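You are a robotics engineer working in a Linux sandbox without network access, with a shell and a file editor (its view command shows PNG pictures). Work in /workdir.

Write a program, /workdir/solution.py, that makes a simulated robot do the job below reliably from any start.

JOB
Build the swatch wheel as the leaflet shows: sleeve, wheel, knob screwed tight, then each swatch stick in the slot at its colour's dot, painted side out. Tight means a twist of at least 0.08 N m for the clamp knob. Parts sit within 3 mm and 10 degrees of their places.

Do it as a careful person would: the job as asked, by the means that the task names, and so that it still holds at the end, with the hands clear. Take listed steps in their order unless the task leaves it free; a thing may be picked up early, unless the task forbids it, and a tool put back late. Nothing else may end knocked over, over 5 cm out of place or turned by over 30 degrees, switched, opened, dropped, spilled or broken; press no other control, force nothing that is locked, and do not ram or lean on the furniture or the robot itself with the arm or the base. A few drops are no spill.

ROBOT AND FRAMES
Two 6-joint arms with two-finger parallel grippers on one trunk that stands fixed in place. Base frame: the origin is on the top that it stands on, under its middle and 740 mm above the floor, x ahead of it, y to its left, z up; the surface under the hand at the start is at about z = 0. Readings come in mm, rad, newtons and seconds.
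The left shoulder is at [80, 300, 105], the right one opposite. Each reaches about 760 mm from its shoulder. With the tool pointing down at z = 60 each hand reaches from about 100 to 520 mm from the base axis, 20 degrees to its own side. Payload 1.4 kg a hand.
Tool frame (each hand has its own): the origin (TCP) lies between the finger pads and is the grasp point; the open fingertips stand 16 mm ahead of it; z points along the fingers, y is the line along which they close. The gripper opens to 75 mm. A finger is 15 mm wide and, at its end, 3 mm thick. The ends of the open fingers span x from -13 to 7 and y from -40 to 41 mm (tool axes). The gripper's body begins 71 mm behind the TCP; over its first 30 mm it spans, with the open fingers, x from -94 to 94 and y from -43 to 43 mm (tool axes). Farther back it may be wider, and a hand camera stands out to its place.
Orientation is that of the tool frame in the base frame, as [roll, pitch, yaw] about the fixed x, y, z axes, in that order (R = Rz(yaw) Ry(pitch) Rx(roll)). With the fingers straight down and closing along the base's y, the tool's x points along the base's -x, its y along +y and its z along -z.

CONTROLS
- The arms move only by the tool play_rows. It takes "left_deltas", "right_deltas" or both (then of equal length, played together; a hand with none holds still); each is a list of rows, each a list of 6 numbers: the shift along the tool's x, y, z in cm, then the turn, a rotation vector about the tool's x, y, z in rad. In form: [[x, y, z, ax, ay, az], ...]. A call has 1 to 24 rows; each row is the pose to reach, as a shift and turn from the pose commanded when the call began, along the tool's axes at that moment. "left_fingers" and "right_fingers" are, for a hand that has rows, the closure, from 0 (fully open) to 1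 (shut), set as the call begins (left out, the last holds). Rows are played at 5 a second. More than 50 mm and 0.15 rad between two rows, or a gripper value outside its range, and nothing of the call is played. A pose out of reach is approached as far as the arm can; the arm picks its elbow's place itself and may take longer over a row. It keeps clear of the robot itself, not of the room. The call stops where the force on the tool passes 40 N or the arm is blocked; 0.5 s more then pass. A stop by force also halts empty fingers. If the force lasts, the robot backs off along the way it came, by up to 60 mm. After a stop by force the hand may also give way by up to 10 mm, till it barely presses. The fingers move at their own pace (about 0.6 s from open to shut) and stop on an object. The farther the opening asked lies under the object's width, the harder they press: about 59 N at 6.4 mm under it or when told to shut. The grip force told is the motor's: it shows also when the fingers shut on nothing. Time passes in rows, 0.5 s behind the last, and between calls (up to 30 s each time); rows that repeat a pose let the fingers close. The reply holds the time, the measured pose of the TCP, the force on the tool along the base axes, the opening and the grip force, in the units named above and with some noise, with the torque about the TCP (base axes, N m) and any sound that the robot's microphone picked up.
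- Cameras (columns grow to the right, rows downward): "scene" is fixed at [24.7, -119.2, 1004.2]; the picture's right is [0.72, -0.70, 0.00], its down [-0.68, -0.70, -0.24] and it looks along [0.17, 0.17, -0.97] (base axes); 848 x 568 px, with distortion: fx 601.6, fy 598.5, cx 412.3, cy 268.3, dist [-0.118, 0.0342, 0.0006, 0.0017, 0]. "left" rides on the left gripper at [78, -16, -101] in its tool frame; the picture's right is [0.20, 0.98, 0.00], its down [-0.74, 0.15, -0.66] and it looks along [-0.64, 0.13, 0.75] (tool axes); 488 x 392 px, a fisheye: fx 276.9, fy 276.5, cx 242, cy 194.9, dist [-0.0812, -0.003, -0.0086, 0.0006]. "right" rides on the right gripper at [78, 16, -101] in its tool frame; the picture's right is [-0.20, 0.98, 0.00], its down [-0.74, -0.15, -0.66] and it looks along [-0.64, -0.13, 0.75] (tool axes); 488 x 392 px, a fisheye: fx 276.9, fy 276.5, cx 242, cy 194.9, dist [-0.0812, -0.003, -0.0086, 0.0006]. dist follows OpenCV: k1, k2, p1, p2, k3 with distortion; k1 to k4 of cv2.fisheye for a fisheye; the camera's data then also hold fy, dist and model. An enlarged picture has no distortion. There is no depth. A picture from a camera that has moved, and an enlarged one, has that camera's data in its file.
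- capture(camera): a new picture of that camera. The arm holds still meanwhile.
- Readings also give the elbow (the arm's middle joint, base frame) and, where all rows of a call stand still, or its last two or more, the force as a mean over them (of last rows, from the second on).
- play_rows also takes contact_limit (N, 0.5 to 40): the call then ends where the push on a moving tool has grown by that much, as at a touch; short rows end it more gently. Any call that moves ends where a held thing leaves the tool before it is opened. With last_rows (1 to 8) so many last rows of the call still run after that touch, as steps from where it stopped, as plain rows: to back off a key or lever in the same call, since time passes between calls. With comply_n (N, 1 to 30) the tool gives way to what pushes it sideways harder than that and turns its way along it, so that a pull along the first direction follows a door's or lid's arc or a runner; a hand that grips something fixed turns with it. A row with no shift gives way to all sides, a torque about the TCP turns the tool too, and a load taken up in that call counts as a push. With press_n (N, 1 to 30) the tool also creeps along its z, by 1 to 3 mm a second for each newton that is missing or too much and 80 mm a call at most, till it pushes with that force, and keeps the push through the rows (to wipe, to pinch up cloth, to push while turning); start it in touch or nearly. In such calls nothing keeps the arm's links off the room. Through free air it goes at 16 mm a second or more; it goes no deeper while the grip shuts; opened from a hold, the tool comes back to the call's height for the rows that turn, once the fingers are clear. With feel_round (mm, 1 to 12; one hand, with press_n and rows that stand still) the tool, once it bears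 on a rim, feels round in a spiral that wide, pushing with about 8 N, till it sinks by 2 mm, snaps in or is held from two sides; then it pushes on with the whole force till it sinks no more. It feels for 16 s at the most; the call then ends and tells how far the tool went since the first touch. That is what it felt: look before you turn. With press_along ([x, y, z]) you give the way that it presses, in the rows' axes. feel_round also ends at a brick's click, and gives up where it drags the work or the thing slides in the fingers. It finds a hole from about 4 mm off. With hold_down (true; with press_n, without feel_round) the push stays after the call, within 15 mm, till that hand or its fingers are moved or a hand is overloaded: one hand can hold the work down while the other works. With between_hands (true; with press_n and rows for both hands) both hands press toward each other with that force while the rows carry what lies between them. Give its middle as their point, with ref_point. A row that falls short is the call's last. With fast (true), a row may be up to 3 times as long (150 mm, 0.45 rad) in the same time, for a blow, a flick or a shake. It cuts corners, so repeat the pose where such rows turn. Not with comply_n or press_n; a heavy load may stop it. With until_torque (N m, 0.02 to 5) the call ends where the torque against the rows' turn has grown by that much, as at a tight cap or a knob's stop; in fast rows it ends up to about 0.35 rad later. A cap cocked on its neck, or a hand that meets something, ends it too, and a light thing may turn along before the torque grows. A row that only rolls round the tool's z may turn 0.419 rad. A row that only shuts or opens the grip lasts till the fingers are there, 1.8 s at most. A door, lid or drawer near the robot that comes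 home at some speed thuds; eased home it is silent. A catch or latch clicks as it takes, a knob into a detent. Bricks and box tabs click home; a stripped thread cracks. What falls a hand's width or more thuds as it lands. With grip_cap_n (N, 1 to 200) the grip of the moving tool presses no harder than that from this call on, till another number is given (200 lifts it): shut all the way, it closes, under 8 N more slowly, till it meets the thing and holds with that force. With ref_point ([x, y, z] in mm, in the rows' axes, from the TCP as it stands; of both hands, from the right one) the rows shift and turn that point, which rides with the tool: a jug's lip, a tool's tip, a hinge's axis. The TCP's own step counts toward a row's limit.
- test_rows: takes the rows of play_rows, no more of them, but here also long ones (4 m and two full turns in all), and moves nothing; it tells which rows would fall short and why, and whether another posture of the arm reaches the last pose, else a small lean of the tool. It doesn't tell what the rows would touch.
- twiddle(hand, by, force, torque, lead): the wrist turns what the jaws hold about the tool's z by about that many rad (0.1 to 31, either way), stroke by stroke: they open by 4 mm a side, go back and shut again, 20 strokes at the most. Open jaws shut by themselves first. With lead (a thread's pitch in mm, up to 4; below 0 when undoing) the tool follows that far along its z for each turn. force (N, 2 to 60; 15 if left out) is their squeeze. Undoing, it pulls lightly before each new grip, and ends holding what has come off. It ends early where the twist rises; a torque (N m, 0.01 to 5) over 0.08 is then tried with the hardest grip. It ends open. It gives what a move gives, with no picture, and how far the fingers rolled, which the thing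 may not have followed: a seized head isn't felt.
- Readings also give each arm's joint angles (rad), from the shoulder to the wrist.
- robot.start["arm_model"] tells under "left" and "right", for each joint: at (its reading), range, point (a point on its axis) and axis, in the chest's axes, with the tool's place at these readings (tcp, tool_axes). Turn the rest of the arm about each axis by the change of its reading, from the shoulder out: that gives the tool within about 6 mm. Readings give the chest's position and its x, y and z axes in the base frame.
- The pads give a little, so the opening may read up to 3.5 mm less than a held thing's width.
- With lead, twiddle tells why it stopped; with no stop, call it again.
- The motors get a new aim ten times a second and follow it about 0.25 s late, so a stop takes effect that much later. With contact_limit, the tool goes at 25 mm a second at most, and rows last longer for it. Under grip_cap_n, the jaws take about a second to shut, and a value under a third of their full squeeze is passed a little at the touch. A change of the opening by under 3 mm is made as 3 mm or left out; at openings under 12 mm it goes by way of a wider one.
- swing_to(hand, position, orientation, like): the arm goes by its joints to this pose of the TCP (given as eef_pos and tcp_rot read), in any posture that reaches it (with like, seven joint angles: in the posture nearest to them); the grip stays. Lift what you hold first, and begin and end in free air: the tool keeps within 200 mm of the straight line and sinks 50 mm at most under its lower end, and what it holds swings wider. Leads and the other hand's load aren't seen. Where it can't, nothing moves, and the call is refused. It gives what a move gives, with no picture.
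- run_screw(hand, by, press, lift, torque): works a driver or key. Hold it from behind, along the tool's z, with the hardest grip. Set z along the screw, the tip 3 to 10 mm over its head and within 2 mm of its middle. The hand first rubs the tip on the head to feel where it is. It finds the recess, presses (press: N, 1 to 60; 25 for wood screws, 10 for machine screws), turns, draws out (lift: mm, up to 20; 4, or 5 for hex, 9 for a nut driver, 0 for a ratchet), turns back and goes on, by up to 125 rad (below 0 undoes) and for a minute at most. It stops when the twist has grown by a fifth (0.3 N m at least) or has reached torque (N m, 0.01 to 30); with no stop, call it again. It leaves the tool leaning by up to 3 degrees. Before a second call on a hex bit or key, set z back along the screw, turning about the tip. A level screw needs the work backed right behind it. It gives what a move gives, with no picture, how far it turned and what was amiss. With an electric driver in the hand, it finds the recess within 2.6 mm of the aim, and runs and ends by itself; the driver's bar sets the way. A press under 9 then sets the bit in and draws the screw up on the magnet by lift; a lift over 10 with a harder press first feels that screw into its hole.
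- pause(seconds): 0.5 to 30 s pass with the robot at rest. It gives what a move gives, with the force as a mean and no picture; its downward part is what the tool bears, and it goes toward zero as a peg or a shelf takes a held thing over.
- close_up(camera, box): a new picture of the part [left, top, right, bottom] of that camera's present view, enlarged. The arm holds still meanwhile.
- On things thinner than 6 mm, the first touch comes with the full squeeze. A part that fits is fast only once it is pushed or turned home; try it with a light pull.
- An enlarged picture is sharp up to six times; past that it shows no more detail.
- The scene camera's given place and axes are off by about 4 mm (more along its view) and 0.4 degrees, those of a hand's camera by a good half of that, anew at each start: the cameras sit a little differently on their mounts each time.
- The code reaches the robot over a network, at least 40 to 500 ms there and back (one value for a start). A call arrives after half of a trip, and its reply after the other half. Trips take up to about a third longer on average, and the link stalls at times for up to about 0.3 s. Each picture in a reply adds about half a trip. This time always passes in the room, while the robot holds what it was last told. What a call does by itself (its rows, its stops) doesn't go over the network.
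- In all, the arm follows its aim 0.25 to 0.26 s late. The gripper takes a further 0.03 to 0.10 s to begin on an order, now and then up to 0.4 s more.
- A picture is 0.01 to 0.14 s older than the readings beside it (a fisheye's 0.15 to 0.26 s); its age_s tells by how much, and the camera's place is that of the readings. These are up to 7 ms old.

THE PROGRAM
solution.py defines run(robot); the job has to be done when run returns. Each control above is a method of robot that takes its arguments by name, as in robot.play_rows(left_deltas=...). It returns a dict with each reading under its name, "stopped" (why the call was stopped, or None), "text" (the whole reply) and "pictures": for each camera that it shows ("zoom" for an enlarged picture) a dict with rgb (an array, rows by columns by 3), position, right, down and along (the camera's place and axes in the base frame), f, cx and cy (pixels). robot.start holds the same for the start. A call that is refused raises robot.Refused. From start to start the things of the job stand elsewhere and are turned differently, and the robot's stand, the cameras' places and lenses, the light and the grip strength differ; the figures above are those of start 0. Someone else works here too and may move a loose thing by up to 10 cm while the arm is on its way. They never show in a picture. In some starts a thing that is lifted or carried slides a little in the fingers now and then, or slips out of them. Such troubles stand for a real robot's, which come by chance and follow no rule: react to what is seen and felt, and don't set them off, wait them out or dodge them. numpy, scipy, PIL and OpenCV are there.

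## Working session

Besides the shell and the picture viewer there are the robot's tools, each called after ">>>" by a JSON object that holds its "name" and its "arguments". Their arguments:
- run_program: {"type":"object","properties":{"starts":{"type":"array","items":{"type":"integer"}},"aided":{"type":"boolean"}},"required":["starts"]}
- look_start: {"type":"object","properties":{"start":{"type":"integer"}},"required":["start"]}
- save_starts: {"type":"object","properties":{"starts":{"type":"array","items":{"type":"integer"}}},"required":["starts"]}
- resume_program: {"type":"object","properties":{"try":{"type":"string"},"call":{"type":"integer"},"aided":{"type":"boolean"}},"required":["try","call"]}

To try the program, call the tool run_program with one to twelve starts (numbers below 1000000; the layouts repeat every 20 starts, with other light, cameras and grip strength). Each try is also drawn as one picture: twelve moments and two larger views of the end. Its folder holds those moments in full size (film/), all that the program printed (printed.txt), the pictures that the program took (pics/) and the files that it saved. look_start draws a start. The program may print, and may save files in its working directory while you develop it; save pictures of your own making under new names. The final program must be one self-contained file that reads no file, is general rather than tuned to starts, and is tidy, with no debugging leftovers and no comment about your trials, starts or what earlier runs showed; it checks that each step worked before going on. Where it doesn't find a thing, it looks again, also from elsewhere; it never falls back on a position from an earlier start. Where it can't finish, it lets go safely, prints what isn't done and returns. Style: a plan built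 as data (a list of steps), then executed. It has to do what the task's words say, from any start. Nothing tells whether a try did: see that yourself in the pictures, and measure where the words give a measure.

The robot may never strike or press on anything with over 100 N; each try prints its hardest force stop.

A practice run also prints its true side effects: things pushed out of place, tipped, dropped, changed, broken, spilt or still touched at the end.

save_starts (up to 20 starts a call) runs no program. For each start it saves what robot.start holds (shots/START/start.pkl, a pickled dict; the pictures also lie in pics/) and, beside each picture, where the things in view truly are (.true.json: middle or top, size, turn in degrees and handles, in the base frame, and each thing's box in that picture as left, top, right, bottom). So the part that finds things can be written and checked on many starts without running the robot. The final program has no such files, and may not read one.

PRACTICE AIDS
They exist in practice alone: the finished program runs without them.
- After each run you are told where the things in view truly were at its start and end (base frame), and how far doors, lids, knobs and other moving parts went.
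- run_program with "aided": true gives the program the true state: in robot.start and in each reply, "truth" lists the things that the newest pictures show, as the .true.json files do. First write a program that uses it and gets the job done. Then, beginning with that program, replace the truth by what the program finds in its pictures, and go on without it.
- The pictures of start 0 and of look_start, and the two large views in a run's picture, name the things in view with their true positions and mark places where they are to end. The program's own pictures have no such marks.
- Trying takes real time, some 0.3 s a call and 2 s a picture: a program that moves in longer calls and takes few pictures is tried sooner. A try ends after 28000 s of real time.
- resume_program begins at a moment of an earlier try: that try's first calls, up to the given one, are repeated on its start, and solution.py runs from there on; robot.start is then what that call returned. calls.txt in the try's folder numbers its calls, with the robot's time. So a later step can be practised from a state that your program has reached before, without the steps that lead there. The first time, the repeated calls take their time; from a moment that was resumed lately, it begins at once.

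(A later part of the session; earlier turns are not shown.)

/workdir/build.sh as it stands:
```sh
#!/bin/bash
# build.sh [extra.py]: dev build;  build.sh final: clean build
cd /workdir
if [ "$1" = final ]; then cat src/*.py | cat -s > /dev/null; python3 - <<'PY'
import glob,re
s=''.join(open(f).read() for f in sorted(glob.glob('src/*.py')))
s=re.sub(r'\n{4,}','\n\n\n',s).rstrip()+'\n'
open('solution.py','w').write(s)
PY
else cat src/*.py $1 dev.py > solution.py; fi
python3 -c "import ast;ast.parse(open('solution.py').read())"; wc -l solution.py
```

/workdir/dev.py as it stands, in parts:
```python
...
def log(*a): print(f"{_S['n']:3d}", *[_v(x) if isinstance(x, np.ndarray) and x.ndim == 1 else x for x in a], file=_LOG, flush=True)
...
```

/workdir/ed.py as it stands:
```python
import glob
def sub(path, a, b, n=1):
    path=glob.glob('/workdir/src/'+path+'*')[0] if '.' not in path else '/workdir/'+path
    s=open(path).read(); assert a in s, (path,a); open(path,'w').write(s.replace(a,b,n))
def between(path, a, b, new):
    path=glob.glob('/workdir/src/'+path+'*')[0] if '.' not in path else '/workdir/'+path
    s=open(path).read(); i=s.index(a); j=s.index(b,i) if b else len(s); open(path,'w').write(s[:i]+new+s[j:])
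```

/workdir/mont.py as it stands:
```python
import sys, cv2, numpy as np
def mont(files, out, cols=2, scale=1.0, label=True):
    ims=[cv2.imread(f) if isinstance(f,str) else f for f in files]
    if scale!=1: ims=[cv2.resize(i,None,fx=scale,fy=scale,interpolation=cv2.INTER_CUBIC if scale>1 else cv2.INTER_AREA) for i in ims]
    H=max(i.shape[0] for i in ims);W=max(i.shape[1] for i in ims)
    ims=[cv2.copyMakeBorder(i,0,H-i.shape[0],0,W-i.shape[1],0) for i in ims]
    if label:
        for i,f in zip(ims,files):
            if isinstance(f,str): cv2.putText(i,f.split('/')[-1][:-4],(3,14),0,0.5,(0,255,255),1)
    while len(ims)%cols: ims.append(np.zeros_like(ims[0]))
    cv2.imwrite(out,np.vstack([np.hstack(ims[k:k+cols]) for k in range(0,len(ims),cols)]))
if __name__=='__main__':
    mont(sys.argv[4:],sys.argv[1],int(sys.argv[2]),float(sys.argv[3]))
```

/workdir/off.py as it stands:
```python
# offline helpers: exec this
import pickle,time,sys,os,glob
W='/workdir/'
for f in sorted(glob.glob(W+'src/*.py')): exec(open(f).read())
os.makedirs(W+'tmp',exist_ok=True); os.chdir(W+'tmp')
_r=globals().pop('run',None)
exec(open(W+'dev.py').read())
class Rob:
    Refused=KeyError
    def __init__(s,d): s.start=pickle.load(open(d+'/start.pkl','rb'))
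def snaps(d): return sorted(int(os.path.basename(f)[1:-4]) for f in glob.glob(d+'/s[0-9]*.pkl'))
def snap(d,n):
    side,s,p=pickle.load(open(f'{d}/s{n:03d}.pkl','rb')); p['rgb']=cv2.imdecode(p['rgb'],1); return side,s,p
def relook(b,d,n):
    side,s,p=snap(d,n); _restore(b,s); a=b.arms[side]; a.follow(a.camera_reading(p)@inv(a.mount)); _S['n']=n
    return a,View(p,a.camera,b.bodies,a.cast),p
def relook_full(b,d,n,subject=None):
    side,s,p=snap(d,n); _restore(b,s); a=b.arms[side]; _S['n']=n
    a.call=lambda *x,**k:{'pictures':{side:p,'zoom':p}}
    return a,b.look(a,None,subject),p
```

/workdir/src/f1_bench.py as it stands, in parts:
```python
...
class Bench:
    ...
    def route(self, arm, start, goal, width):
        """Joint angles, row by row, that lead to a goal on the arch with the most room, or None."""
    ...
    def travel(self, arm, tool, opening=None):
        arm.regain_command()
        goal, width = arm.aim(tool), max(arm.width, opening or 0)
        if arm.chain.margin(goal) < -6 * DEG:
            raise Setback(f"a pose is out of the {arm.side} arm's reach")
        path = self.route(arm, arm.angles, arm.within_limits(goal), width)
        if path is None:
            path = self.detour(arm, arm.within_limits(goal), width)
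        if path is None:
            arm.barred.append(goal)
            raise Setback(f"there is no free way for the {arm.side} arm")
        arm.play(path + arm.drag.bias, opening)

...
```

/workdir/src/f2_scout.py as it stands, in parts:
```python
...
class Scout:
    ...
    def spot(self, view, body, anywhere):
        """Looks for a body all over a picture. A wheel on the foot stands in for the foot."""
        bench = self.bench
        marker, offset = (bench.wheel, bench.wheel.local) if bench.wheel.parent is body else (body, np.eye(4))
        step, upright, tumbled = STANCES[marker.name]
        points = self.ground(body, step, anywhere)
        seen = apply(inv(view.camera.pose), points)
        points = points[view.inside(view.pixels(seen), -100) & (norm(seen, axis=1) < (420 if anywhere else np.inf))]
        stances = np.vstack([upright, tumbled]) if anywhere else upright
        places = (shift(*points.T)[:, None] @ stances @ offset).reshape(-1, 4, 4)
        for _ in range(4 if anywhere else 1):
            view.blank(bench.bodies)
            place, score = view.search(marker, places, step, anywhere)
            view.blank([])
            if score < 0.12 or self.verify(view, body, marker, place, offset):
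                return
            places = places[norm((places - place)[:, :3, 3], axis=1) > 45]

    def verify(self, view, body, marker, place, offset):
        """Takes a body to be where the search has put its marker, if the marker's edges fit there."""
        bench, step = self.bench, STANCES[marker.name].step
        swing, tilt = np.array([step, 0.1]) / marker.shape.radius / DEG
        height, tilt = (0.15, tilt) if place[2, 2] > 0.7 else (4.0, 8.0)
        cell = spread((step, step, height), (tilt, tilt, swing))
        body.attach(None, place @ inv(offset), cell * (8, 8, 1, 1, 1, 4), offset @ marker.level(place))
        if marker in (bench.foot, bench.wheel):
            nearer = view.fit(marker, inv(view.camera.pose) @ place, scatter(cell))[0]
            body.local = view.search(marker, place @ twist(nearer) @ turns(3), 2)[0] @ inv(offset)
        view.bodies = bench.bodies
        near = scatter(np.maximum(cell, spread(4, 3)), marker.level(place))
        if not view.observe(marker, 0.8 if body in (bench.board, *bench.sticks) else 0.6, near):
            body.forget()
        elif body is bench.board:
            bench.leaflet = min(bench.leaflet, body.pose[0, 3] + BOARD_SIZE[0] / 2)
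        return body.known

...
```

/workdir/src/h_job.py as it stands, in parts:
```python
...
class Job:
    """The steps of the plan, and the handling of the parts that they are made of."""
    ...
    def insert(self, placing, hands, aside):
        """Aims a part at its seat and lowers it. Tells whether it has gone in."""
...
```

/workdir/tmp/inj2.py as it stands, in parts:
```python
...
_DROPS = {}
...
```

```bash
cd /workdir && awk '/===== fit wheel/{f=1} f{print}' runs/022_start59/log.txt | cut -c1-150 | grep -v "ok rack\|ok finger" | head -60
```

```text
 44 ===== fit wheel
 44 PLAN grip wheel left open 60 q [-17.0 6.0 102.0 69.0 16.0 87.0] tilt 16 0.0s
 45 r play_ 12 [266.0 -354.1 237.7 -179.6 25.5 164.8] w 50.4 F [1.2 1.5 0.3] 
 46 l play_ 12 [336.8 218.5 78.9 179.2 15.6 75.9] w 60.0 F [0.7 -0.3 1.9] 
 47 l PIC [109, 0, 380, 270]
 47    ok foot n104 s0.96 x4 [1.5 2.7 0.3 0.2 -0.0 0.2]
 47    ok wheel n297 s0.97 x2 [-0.0 -0.2 1.1 0.1 -0.0 0.2]
 48 l play_ 8 [335.4 221.2 42.3 179.7 15.8 76.2] w 60.0 F [1.4 -0.9 2.5] 
 49 l play_ 2 [335.2 220.8 42.1 179.7 16.0 75.5] w 60.0 F [-0.8 0.2 -0.1] 
 50 l PIC [88, 0, 403, 314]
 50    ok foot n89 s0.88 x2 [0.1 -0.1 0.8 -0.1 0.0 0.0]
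 50    ok wheel n248 s0.98 x2 [0.3 0.0 0.8 0.1 0.0 -0.0]
 51 l play_ 2 [335.7 219.0 42.2 179.4 16.5 74.7] w 60.0 F [1.6 -0.3 -0.4] 
 52 l play_ 4 [335.7 219.0 42.3 179.4 16.5 74.6] w 31.4 F [0.0 -0.1 0.2] T [0.01, -0.09, -0.02] G 57.8 
 53 l play_ 4 [333.0 219.8 60.4 -179.7 16.5 74.8] w 31.4 F [-0.8 0.5 -2.7] 
 53 PLAN seat foot goal [290.8 34.3 71.5 -0.1 0.1 1.3] q [-51.0 12.0 80.0 71.0 -9.0 -36.0] 0.0s
 54 l play_ 15 [316.1 125.0 189.0 179.2 9.3 129.1] w 0.0 F [-0.6 0.3 0.7] stopped in row 9 (left hand): the held thing left the tool; the commanded po
 54 SETBACK the left arm: stopped in row 9 (left hand): the held thing left the tool; the commanded pose is now the measur
 55 l play_ 4 [316.0 125.0 188.8 179.2 9.3 129.2] w 60.5 F [0.1 -0.1 0.0] 
 56 l play_ 6 [329.0 115.7 227.8 178.1 13.2 128.7] w 60.5 F [-1.6 1.6 -0.6] 
 57 l swing 0 [329.0 115.7 227.9 178.1 13.2 128.7] w 60.5 F [-0.1 0.2 -0.2] 
 58 r swing 0 [266.3 -353.6 236.7 -179.5 25.3 164.9] w 50.4 F [1.0 -0.9 0.0] 
 59 l play_ 6 [172.7 195.8 219.8 -179.6 25.9 149.7] w 75.0 F [1.1 0.1 2.2] 
 60 l PIC 
 60    ok foot n122 s0.86 x2 [0.1 -0.5 -1.1 0.2 0.1 -0.0]
 60       search wheel 65268 score 0.43 [332.0 145.0 8.2 0.0 0.0 -40.0] 2.3s
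 60       search wheel 120 score 0.33 [330.4 145.7 8.2 -0.0 -0.0 -41.1] 0.0s
 60    ok wheel n286 s0.74 x6 [-0.9 -0.5 1.0 -0.3 -0.3 -0.3]
 61 l play_ 10 [326.2 171.6 143.7 179.6 9.6 90.0] w 75.0 F [-1.7 0.4 -1.3] 
 62 l PIC [144, 0, 344, 200]
 62    FAIL foot n33 s0.62 x19 [2.6 0.5 0.4 0.1 0.1 0.4]
 62    ok foot n32 s0.79 x2 [3.1 0.5 -0.4 0.1 -0.1 0.0]
 62    FAIL wheel n302 s0.42 x62 [-4.2 -0.6 4.1 -0.3 -0.6 -0.7]
 63 l play_ 15 [380.0 274.2 158.6 179.5 17.6 118.8] w 75.0 F [4.5 -0.7 1.0] 
 64 l PIC 
 64    ok foot n152 s0.86 x3 [-1.1 0.5 -0.3 0.2 -0.3 0.2]
 64       search wheel 82836 score 0.37 [325.0 145.0 8.2 0.0 0.0 -40.0] 2.3s
 64       search wheel 120 score 0.34 [328.2 144.5 8.3 -0.0 -0.0 -42.0] 0.0s
 64    FAIL wheel n323 s0.58 x23 [-3.2 2.4 3.9 -0.2 -0.3 -0.3]
 64       search wheel 77904 score 0.14 [283.0 110.0 8.2 0.0 0.0 -40.0] 2.2s
 64       search wheel 120 score 0.11 [283.0 111.3 8.2 0.0 -0.0 -134.2] 0.0s
 64    FAIL wheel n319 s0.18 x0 [4.4 4.1 -0.2 0.0 0.1 7.5]
 64       search wheel 74772 score 0.13 [367.0 96.0 8.2 0.0 0.0 0.0] 2.1s
 64       search wheel 120 score 0.10 [366.9 99.1 8.2 0.0 0.0 -3.0] 0.0s
 64    FAIL wheel n309 s0.20 x0 [0.7 -0.6 -0.5 0.0 -0.0 -0.6]
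 64       search wheel 70992 score 0.13 [374.0 145.0 8.2 0.0 0.0 -40.0] 2.3s
 64       search wheel 120 score 0.10 [372.9 138.6 8.2 0.0 -0.0 47.4] 0.1s
 64    FAIL wheel n320 s0.19 x2 [-2.6 -1.3 -0.9 0.1 -0.2 -2.3]
 65 l play_ 11 [272.3 352.0 239.7 -179.7 26.3 -166.7] w 75.0 F [1.5 -0.3 1.9] 
 66 r play_ 9 [292.7 -39.7 157.7 179.6 18.1 -149.8] w 75.0 F [-0.3 -2.2 -0.9] 
 67 r PIC 
 67    FAIL foot n150 s0.53 x9 [-0.5 1.2 -2.7 -0.1 -0.2 0.4]
 67    ok foot n151 s0.78 x3 [-4.0 -0.3 -1.3 -0.4 0.4 0.1]
 67       search wheel 127656 score 0.22 [332.0 159.0 8.2 0.0 0.0 -40.0] 2.4s
 67       search wheel 120 score 0.25 [328.7 159.0 8.2 -0.1 -0.0 -42.2] 0.0s
 67    ok wheel n296 s0.77 x10 [0.0 -0.2 0.2 -0.8 -0.3 0.3]
 68 r play_ 12 [342.0 96.5 135.2 -179.4 24.8 -77.0] w 75.0 F [-5.7 -4.8 -2.3] 
 69 r PIC [143, 0, 341, 198]
 69    FAIL foot n24 s0.68 x28 [-3.5 -0.3 -1.2 0.1 0.1 -0.7]
 69    ok foot n25 s0.64 x3 [-3.5 -0.5 -0.9 -0.0 0.1 -0.1]
```

View /workdir/runs/022_start59/film.png

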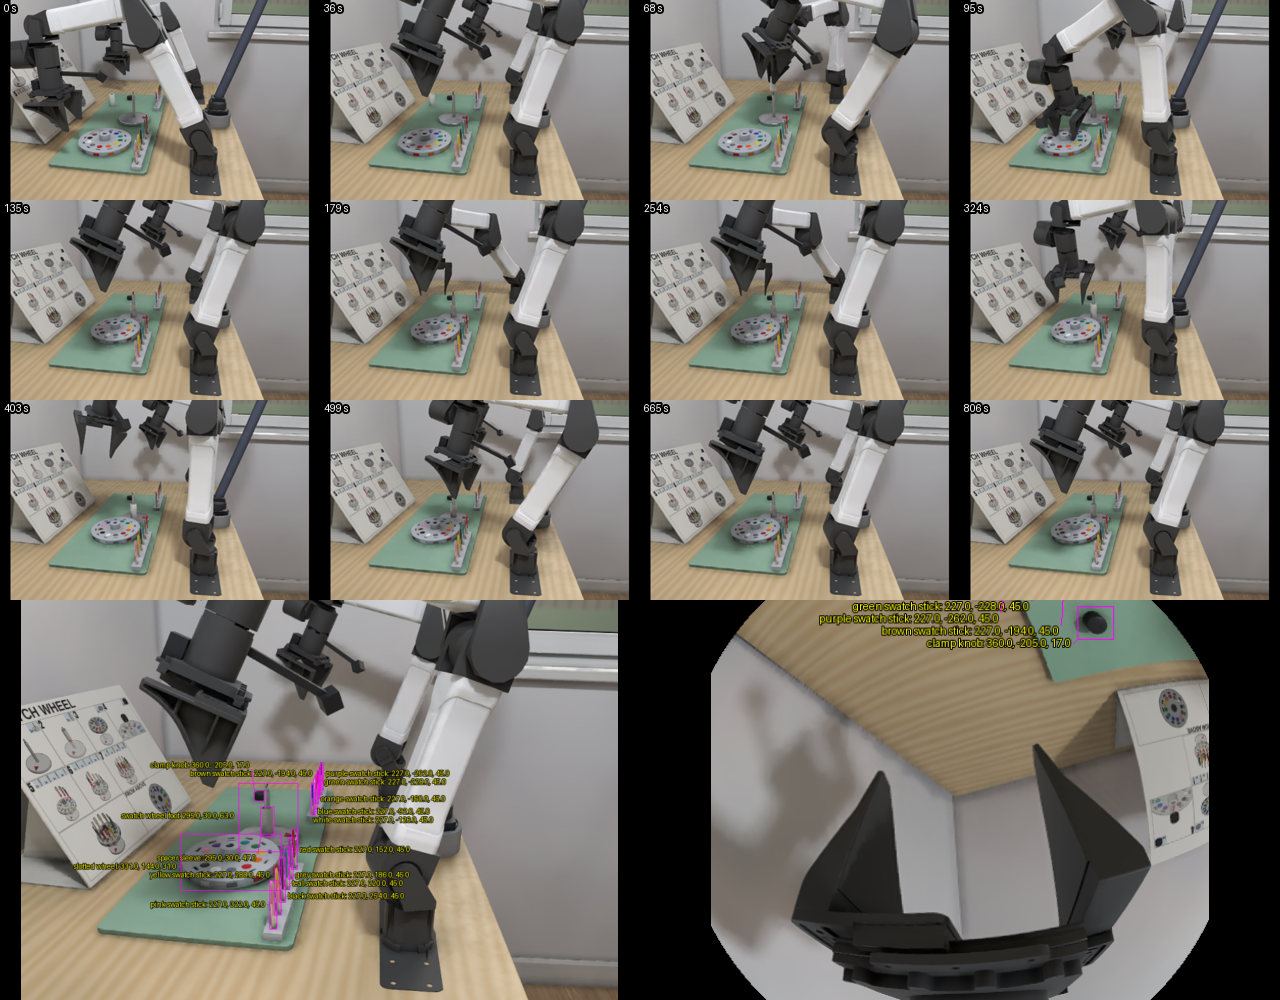

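```bash
cd /workdir && cat inj.py tmp/inj2.py tmp/srch.py; grep -h "left the tool" runs/0{0,1,22}*/log.txt | grep -v SETBACK | cut -c1-130; for s in 46 49 58 50 51; do echo "-- $s: $(grep -c BLOCKED runs/022_start$s/log.txt) blocked: $(grep BLOCKED runs/022_start$s/log.txt | awk '{printf "%s ",$3}') | $(grep -h 'SETBACK\|NOWATCHER\|UNSEEN\|INSPECTED' runs/022_start$s/log.txt | grep -v 'torque' | cut -c1-60 | tr '\n' ';')"; done
```

```text
# dev only: lets parts fall, to test the recovery
_DROPS = {}
def _drop(arm):
    part = arm.held; _DROPS.pop(part.name); log('DROP', part.name, _brief(part.pose))
    here = np.tile(arm.origin, (4, 1))
    arm.play(here, part.grip.width + 8); arm.play(here, 0); arm.sent = None
    raise Stop('a held thing has left the tool')
_rise0, _travel0 = Job.rise, Bench.travel
def _rise(self, arm, height):
    _rise0(self, arm, height)
    if arm.held and _DROPS.get(arm.held.name) == 0: _drop(arm)
def _travel(self, arm, tool, opening=None):
    f = arm.held and _DROPS.get(arm.held.name)
    if f:
        arm.regain_command(); path = self.route(arm, arm.within_limits(arm.aim(tool)), arm.width)
        arm.play(path[:max(1, int(f * len(path)))] + arm.drag.bias); _drop(arm)
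    _travel0(self, arm, tool, opening)
Job.rise, Bench.travel = _rise, _travel

# dev only: lets parts fall, to test the recovery
_DROPS = {}
def _drop(arm):
    part = arm.held; _DROPS.pop(part.name); log('DROP', part.name, _brief(part.pose))
    here = np.tile(arm.origin, (4, 1))
    arm.play(here, part.grip.width + 8); arm.play(here, 0); arm.sent = None
    raise Stop('a held thing has left the tool')
_rise0, _travel0 = Job.rise, Bench.travel
def _rise(self, arm, height):
    _rise0(self, arm, height)
    if arm.held and _DROPS.get(arm.held.name) == 0: _drop(arm)
def _travel(self, arm, tool, opening=None):
    f = arm.held and _DROPS.get(arm.held.name)
    if f:
        arm.regain_command(); path = self.route(arm, arm.within_limits(arm.aim(tool)), arm.width)
        arm.play(path[:max(1, int(f * len(path)))] + arm.drag.bias); _drop(arm)
    _travel0(self, arm, tool, opening)
Job.rise, Bench.travel = _rise, _travel
_plain = run
def run(robot):
    r = np.random.default_rng(int(abs(robot.start['left_eef_pos'][0] * 1000 + robot.start['right_eef_pos'][1] * 77)))
    for name, f in zip(r.choice(list(PAINTS), 2, replace=False), (r.uniform(0.2, 0.35), r.uniform(0.3, 0.9))): _DROPS[str(name)] = f
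    _DROPS[str(r.choice(['sleeve', 'knob']))] = r.uniform(0.2, 0.5)
    log('DROPS', _DROPS); _plain(robot)
exec(open('/workdir/off.py').read())
d='/workdir/runs/'+sys.argv[1]; job=Job(Rob('/workdir/runs/018_start'+d.split('start')[1])); b=job.bench
name=sys.argv[2]
for n in map(int,sys.argv[3:]):
    a,v,p=relook_full(b,d,n); part=b.parts[name]; part.forget(); t=time.time()
    job.scout.spot(v,part,True); print(n, _brief(part.pose) if part.known else None, round(time.time()-t,1))
_flush()
 51 l play_ 4 [368.1 255.7 65.0 180.0 16.3 162.5] w 0.0 F [-2.6 1.0 -1.6] stopped in row 4 (left hand): the held thing left the to
 65 l play_ 10 [361.2 255.8 69.1 179.8 15.9 161.3] w 0.0 F [-2.2 0.6 -1.6] stopped in row 1 (left hand): the held thing left the t
484 l play_ 21 [230.9 -1.6 246.8 -179.9 26.8 158.6] w 0.0 F [1.7 -2.2 0.4] stopped in row 16 (left hand): the held thing left the 
 54 l play_ 15 [316.1 125.0 189.0 179.2 9.3 129.1] w 0.0 F [-0.6 0.3 0.7] stopped in row 9 (left hand): the held thing left the to
-- 46: 0 blocked:  | 577 INSPECTED, unseen: [];
-- 49: 0 blocked:  |  15 SETBACK a rack is not where it should be;589 INSPECTED, unseen: [];
-- 58: 0 blocked:  | 579 INSPECTED, unseen: ['red'];
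-- 50: 0 blocked:  | 574 INSPECTED, unseen: [];
-- 51: 1 blocked: knob  | 549 INSPECTED, unseen: [];
```

```bash
cd /workdir && f=$(grep -l "^484 l play_ 21 .*left the tool" runs/0*/log.txt); echo $f; grep -n -B8 -A12 "^484 l play_ 21" $f | cut -c1-160; echo; grep -n "=====" $f | tail -8; echo; sed -n '1,/===== fit sleeve/p' runs/022_start49/log.txt | cut -c1-120 | grep -v "finger\|play_" | head -50
```

```text
runs/017_start36/log.txt
1104-484 MOVED purple [354.0 27.0 112.0] [352.0 149.0 112.0] 86.0 3
1105-484 MOVED pink [348.0 57.0 112.0] [349.0 181.0 112.0] 116.0 2
1106-484 MOVED brown [328.0 80.0 112.0] [379.0 -4.0 10.0] -148.0 90
1107-484 MOVED black [298.0 92.0 112.0] [194.0 211.0 8.0] -141.0 82
1108-484 MOVED white [268.0 83.0 112.0] [169.0 167.0 3.0] 166.0 90
1109-484 MOVED grey [240.0 66.0 112.0] [175.0 85.0 7.0] -16.0 97
1110-484 MOVED knob [295.0 30.0 114.0] [291.0 154.0 114.0] -31.0 0
1111-484 MOVED foot [295.0 30.0 63.0] [291.0 154.0 63.0] -96.0 0
1112:484 l play_ 21 [230.9 -1.6 246.8 -179.9 26.8 158.6] w 0.0 F [1.7 -2.2 0.4] stopped in row 16 (left hand): the held thing left the tool; the commanded pose 
1113-484 SETBACK the left arm: stopped in row 16 (left hand): the held thing left the tool; the commanded pose is now the measured one
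1114-485 MOVED orange [188.0 61.0 12.0] [189.0 59.0 9.0] 129.0 79
1115-485 MOVED grey [175.0 85.0 7.0] [174.0 83.0 2.0] -17.0 90
1116-485 l play_ 4 [230.8 -1.5 246.5 -180.0 26.8 158.6] w 22.1 F [0.3 0.1 0.6] 
1117-486 l swing 0 [230.8 -1.4 246.4 -180.0 26.8 158.6] w 22.1 F [0.3 -0.6 0.5] 
1118-487 r swing 0 [278.8 -352.3 237.3 179.0 25.9 165.4] w 74.8 F [-1.2 -0.9 -1.2] 
1119-488 l play_ 10 [266.8 355.4 241.2 179.7 25.6 -165.1] w 22.1 F [-0.2 -0.5 0.0] 
1120-489 r play_ 10 [175.0 -40.7 199.6 179.2 10.7 -135.3] w 74.8 F [-0.4 -0.8 -0.9] 
1121-490 r PIC 
1122-490    FAIL wheel n292 s0.14 x4 [0.2 1.2 1.1 -0.1 -0.1 0.2]
1123-490    FAIL wheel n292 s0.13 x8 [-1.6 -0.7 2.3 -1.0 -0.6 0.7]
1124-490    FAIL rack n110 s0.14 x1 [-0.7 -0.0 0.1 -0.0 0.1 -0.1]

770:349 ===== grey
835:373 ===== white
902:401 ===== black
960:423 ===== brown
1078:471 ===== green
1146:492 ===== yellow
1186:509 ===== orange
1260:532 ===== red

  0 ===== survey
  1 r swing 0 [395.3 -295.4 121.4 179.6 -1.7 179.8] w 75.0 F [-0.3 0.1 0.4] 
  3 l swing 0 [395.4 295.6 105.6 -179.6 -1.0 -180.0] w 75.0 F [-0.4 -0.3 -0.2] 
  5 l PIC 
  5       search wheel 219420 score 0.44 [381.0 222.0 8.0 0.0 0.0 20.0] 7.8s
  5       search wheel 120 score 0.32 [382.8 225.0 8.1 -0.0 -0.0 19.4] 0.1s
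  5    ok wheel n326 s0.95 x2 [-9.1 3.0 10.0 -2.1 -2.6 -0.5]
  5       search foot 199392 score 0.46 [282.0 28.0 8.0 0.0 0.0 0.0] 3.3s
  5       search foot 120 score 0.45 [279.2 29.6 8.0 0.0 -0.0 -1.8] 0.0s
  5    ok foot n182 s0.93 x1 [1.5 -1.4 -2.1 0.3 -0.3 0.6]
  5       search board 124620 score 0.38 [318.0 28.0 8.0 0.0 0.0 0.0] 2.7s
  5    ok board n105 s0.97 x2 [-6.6 -0.9 1.4 -0.4 0.0 -1.9]
  7 l PIC 
  7    ok wheel n174 s1.00 x1 [0.7 -2.1 -0.0 -0.2 0.1 0.2]
  7    ok foot n177 s0.83 x2 [-0.3 -0.2 -1.4 0.2 -0.0 0.2]
  7    ok rack n30 s0.94 x8 [3.4 1.3 0.8 -0.0 -0.1 0.1]
  7    ok rack n71 s0.92 x2 [1.7 -0.1 0.3 0.0 -0.0 -0.3]
 10 r PIC 
 10    ok wheel n314 s0.87 x2 [17.3 -8.6 0.4 -0.3 0.3 -2.3]
 10    ok foot n112 s0.90 x4 [-0.1 0.5 -1.4 -0.2 0.0 -0.4]
 10    FAIL rack n66 s0.55 x2 [-0.7 -0.8 -0.0 0.1 0.0 -0.2]
 12 r PIC 
 12    ok foot n113 s0.95 x10 [0.9 -1.8 -9.3 -0.8 0.1 0.1]
 12    ok wheel n158 s0.90 x4 [-0.7 1.8 -0.2 0.0 0.1 0.3]
 12       search sleeve 12661 score 0.53 [363.0 -173.0 8.1 0.0 0.0 0.0] 0.3s
 12    ok sleeve n56 s1.00 x1 [-0.2 0.0 -0.4 -0.3 -0.2 -0.0]
 12       search knob 12590 score 0.55 [318.0 -224.0 8.1 0.0 0.0 0.0] 0.4s
 12    ok knob n42 s1.00 x0 [-0.8 0.2 -0.1 -0.0 -0.0 -0.0]
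 15 l PIC 
 15    ok wheel n293 s0.96 x4 [1.0 -1.4 2.2 -0.2 -0.1 -0.0]
 15    ok foot n181 s0.84 x4 [1.1 -0.3 -1.9 0.2 0.2 0.2]
 15    FAIL rack n112 s0.56 x3 [-0.2 -0.3 0.5 0.2 -0.0 0.3]
 15 SETBACK a rack is not where it should be
 16 l swing 0 [173.9 234.7 162.7 -179.2 18.1 -179.5] w 75.0 F [0.9 -0.4 0.3] 
 17 r swing 0 [270.6 -355.7 233.9 180.0 25.3 164.9] w 75.0 F [0.0 0.1 0.0] 
 19 l PIC 
 19    ok wheel n302 s0.94 x2 [0.2 1.5 -0.3 0.0 0.1 0.1]
 19    ok foot n169 s0.93 x3 [0.6 -0.1 -1.6 0.2 0.1 0.1]
 19       search board 100500 score 0.27 [318.0 28.0 8.0 0.0 0.0 0.0] 2.3s
 19    ok board n83 s0.99 x1 [3.5 4.5 0.5 -0.2 0.0 0.8]
 21 l PIC 
 21    ok wheel n149 s1.00 x1 [-0.6 -0.1 0.2 -0.0 0.1 0.1]
 21    ok foot n178 s0.81 x1 [-0.1 -0.1 -0.5 0.0 -0.1 0.1]
 21    ok rack n29 s0.90 x1 [1.7 0.6 0.1 -0.0 -0.0 0.2]
 21    ok rack n73 s0.89 x4 [2.3 -0.1 0.5 0.0 -0.0 -0.1]
 24 r PIC 
 24    ok wheel n321 s0.89 x1 [0.3 0.0 1.1 0.1 0.1 -0.1]
 24    ok foot n116 s0.94 x5 [-0.5 0.1 -1.0 -0.2 0.1 -0.2]
 24    ok rack n54 s0.71 x1 [0.5 -0.2 -0.0 -0.0 -0.0 0.0]
 26 r PIC 
```

```bash
cd /workdir && sed -n '1078,1103p' runs/017_start36/log.txt | cut -c1-170; python3 mont.py tmp/a.jpg 2 0.8 runs/022_start49/v015.jpg runs/022_start49/v010.jpg; grep -A22 "===== inspect" runs/022_start58/log.txt | grep -v "ok rack\|play_" | cut -c1-100 | head -5;  grep " red " runs/022_start58/log.txt | tail -5 | cut -c1-120
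```

```text
471 ===== green
471 PLAN grip green left open 22 q [-70.0 47.0 38.0 64.0 12.0 14.0] tilt 32 0.1s
472 r play_ 13 [278.6 -352.3 238.1 179.0 26.0 165.4] w 74.8 F [1.4 1.0 1.6] 
473 l play_ 12 [222.4 -222.4 104.7 -179.9 31.4 91.0] w 22.3 F [0.7 -2.3 2.0] 
474 l PIC [170, 0, 398, 227]
474    ok rack n80 s0.90 x22 [0.9 -1.9 -3.2 -0.4 -0.0 0.2]
474    FAIL green n111 s0.33 x2 [0.7 0.0 0.1 -0.1 0.3 3.0]
475 l play_ 7 [216.2 -223.0 68.3 -179.8 31.3 89.8] w 22.3 F [2.4 -5.0 1.5] 
476 l play_ 2 [218.3 -224.5 71.5 179.3 32.0 89.7] w 22.3 F [1.8 -2.0 -0.4] 
477 l play_ 2 [218.8 -226.0 73.8 179.2 32.4 89.5] w 22.3 F [-1.5 5.1 -1.9] 
478 l PIC [158, 0, 433, 274]
478    ok rack n110 s0.98 x12 [0.1 0.6 2.3 0.2 -0.0 0.3]
478    ok green n112 s0.71 x22 [2.1 -0.1 0.2 0.6 -4.0 10.6]
479 l play_ 4 [222.3 -226.3 78.1 -175.2 32.8 102.7] w 22.3 F [0.1 -0.6 -0.7] 
480 l play_ 2 [221.9 -225.6 76.5 -174.9 32.5 103.3] w 22.3 F [1.0 -2.5 0.2] 
481 l play_ 2 [220.7 -224.8 76.0 -174.8 32.3 102.8] w 22.3 F [-0.5 -1.8 0.1] 
482 l play_ 4 [221.1 -224.7 75.9 -175.2 32.4 102.0] w 2.2 F [2.0 -3.5 2.0] T [0.1, -0.16, -0.15] G 51.8 
483 l play_ 5 [222.5 -225.6 78.4 -175.5 30.3 100.9] w 2.2 F [-3.0 3.9 -9.0] 
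483 PLAN seat wheel [285.0 -30.3 76.5 -0.1 -0.1 -93.4] q [-60.0 17.0 68.0 76.0 -25.0 -56.0] 0.0s
484 MOVED sleeve [295.0 30.0 47.0] [292.0 154.0 47.0] 152.0 0
484 MOVED wheel [295.0 30.0 89.0] [291.0 154.0 89.0] -94.0 0
484 MOVED red [228.0 152.0 45.0] [237.0 285.0 45.0] -95.0 0
484 MOVED orange [228.0 -160.0 45.0] [188.0 61.0 12.0] 119.0 79
484 MOVED yellow [228.0 288.0 45.0] [250.0 417.0 45.0] -95.0 6
484 MOVED teal [321.0 -23.0 112.0] [269.0 114.0 89.0] 74.0 90
484 MOVED blue [349.0 -6.0 112.0] [417.0 39.0 10.0] -148.0 89
567 ===== inspect
570 l PIC [154, 1, 338, 185]
570    ok wheel n162 s0.96 x1 [0.4 0.5 0.6 -0.1 -0.1 -0.1]
570    ok foot n18 s0.61 x1 [-0.2 -0.3 -0.1 0.0 -0.0 0.0]
570    ok yellow n90 s0.96 x2 [-0.0 0.0 -0.1 -1.6 -0.6 3.7]
566    ok red n69 s0.98 x0 [-0.1 0.1 -0.1 0.7 0.3 0.6]
567    ok red n121 s0.83 x1 [-0.4 0.2 -0.5 0.2 -0.1 1.4]
567 released red [-0.1 0.4 -0.1 0.9 0.2 0.4] wheelspin 0.9 
582    ok red n122 s0.89 x4 [-0.4 0.5 -0.2 -0.1 0.4 -6.1]
583 red [230.0 25.8 76.1 0.1 0.4 179.3]
```

View /workdir/tmp/a.jpg

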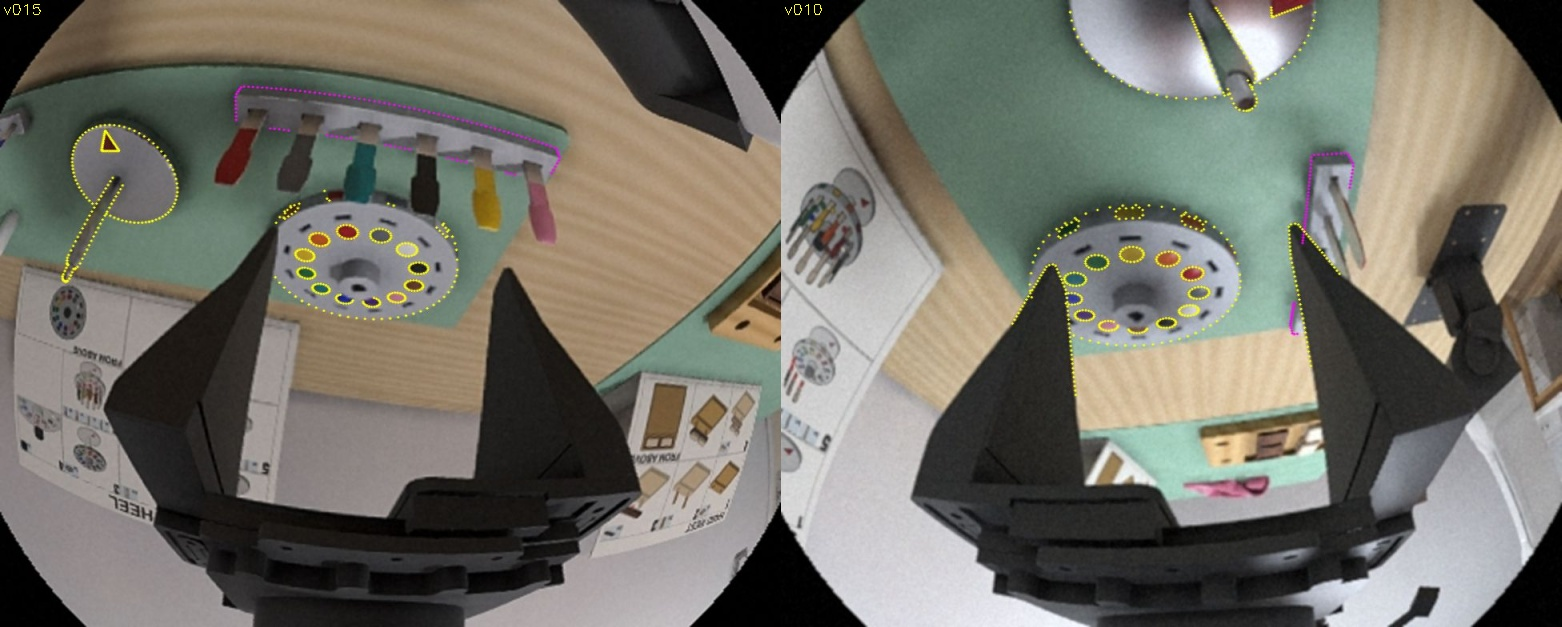

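```bash
cd /workdir && cat > tmp/e4.py <<'E'
import sys; sys.path.insert(0,'/workdir')
from ed import *
sub('f2', "self.verify(view, body, marker, place, offset):\n                return", "self.verify(view, body, marker, place, offset, anywhere):\n                return")
sub('f2', "def verify(self, view, body, marker, place, offset):", "def verify(self, view, body, marker, place, offset, anywhere):")
sub('f2', "        height, tilt = (0.15, tilt) if place[2, 2] > 0.7 else (4.0, 8.0)\n",
 "        askew = anywhere and (place[2, 2] < 0.99 or body is bench.wheel)  # it may rest on another thing\n        height, tilt = (5.0, 8.0) if askew else (0.15, tilt)\n")
sub('inj.py', "self.route(arm, arm.within_limits", "self.route(arm, arm.angles, arm.within_limits")
sub('tmp/inj2.py', "self.route(arm, arm.within_limits", "self.route(arm, arm.angles, arm.within_limits")
E
python3 tmp/e4.py; python3 tmp/srch.py 2>/dev/null; sed -i "s#Rob('/workdir/runs/018_start'+d.split('start')\[1\])#Rob(d)#" tmp/srch.py; python3 tmp/srch.py 022_start59 wheel 60 64 67; grep -v "rack\|finger" tmp/log.txt | cut -c1-120
cat inj.py > tmp/inj3.py; cat >> tmp/inj3.py <<'E'
_plain = run
PLAN = PLAN[:3]
def run(robot):
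    r = np.random.default_rng(int(abs(robot.start['left_eef_pos'][0] * 1000 + robot.start['right_eef_pos'][1] * 77)))
    _DROPS['wheel'] = r.uniform(0.4, 1.0)
    log('DROPS', _DROPS); _plain(robot)
Job.undone = lambda self: [] if self.bench.wheel.seat is self.goals['wheel'] else ['wheel']
E
./build.sh tmp/inj3.py
```

```text
60 [322.3 147.8 16.1 -4.0 -1.8 -43.2] 2.7
64 [326.9 148.3 14.7 -4.1 -2.1 -42.7] 2.7
67 [323.6 148.3 16.9 -3.9 -1.8 -41.9] 2.6
 60    ok foot n122 s0.86 x2 [0.1 -0.5 -1.1 0.2 0.1 -0.0]
 60       search wheel 65232 score 0.44 [332.0 145.0 8.2 0.0 0.0 -40.0] 2.0s
 60       search wheel 120 score 0.34 [323.0 147.5 15.4 -4.0 -1.9 -43.2] 0.0s
 60    ok wheel n284 s0.96 x0 [-0.7 -0.4 0.7 -0.1 0.1 0.0]
 64    ok foot n152 s0.86 x3 [-1.1 0.5 -0.3 0.2 -0.3 0.2]
 64       search wheel 82836 score 0.37 [325.0 145.0 8.2 0.0 0.0 -40.0] 2.1s
 64       search wheel 120 score 0.42 [326.9 148.1 14.5 -4.1 -2.1 -42.7] 0.0s
 64    ok wheel n323 s0.94 x0 [-0.1 0.1 0.2 0.0 0.1 -0.0]
 67    FAIL foot n150 s0.53 x9 [-0.5 1.2 -2.7 -0.1 -0.2 0.4]
 67    ok foot n151 s0.78 x3 [-4.0 -0.3 -1.3 -0.4 0.4 0.1]
 67       search wheel 127656 score 0.22 [332.0 159.0 8.2 0.0 0.0 -40.0] 2.0s
 67       search wheel 120 score 0.26 [324.0 149.1 16.2 -3.7 -1.7 -41.8] 0.0s
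 67    ok wheel n300 s0.95 x0 [0.3 -0.9 0.6 -0.1 -0.1 -0.0]
2091 solution.py
```

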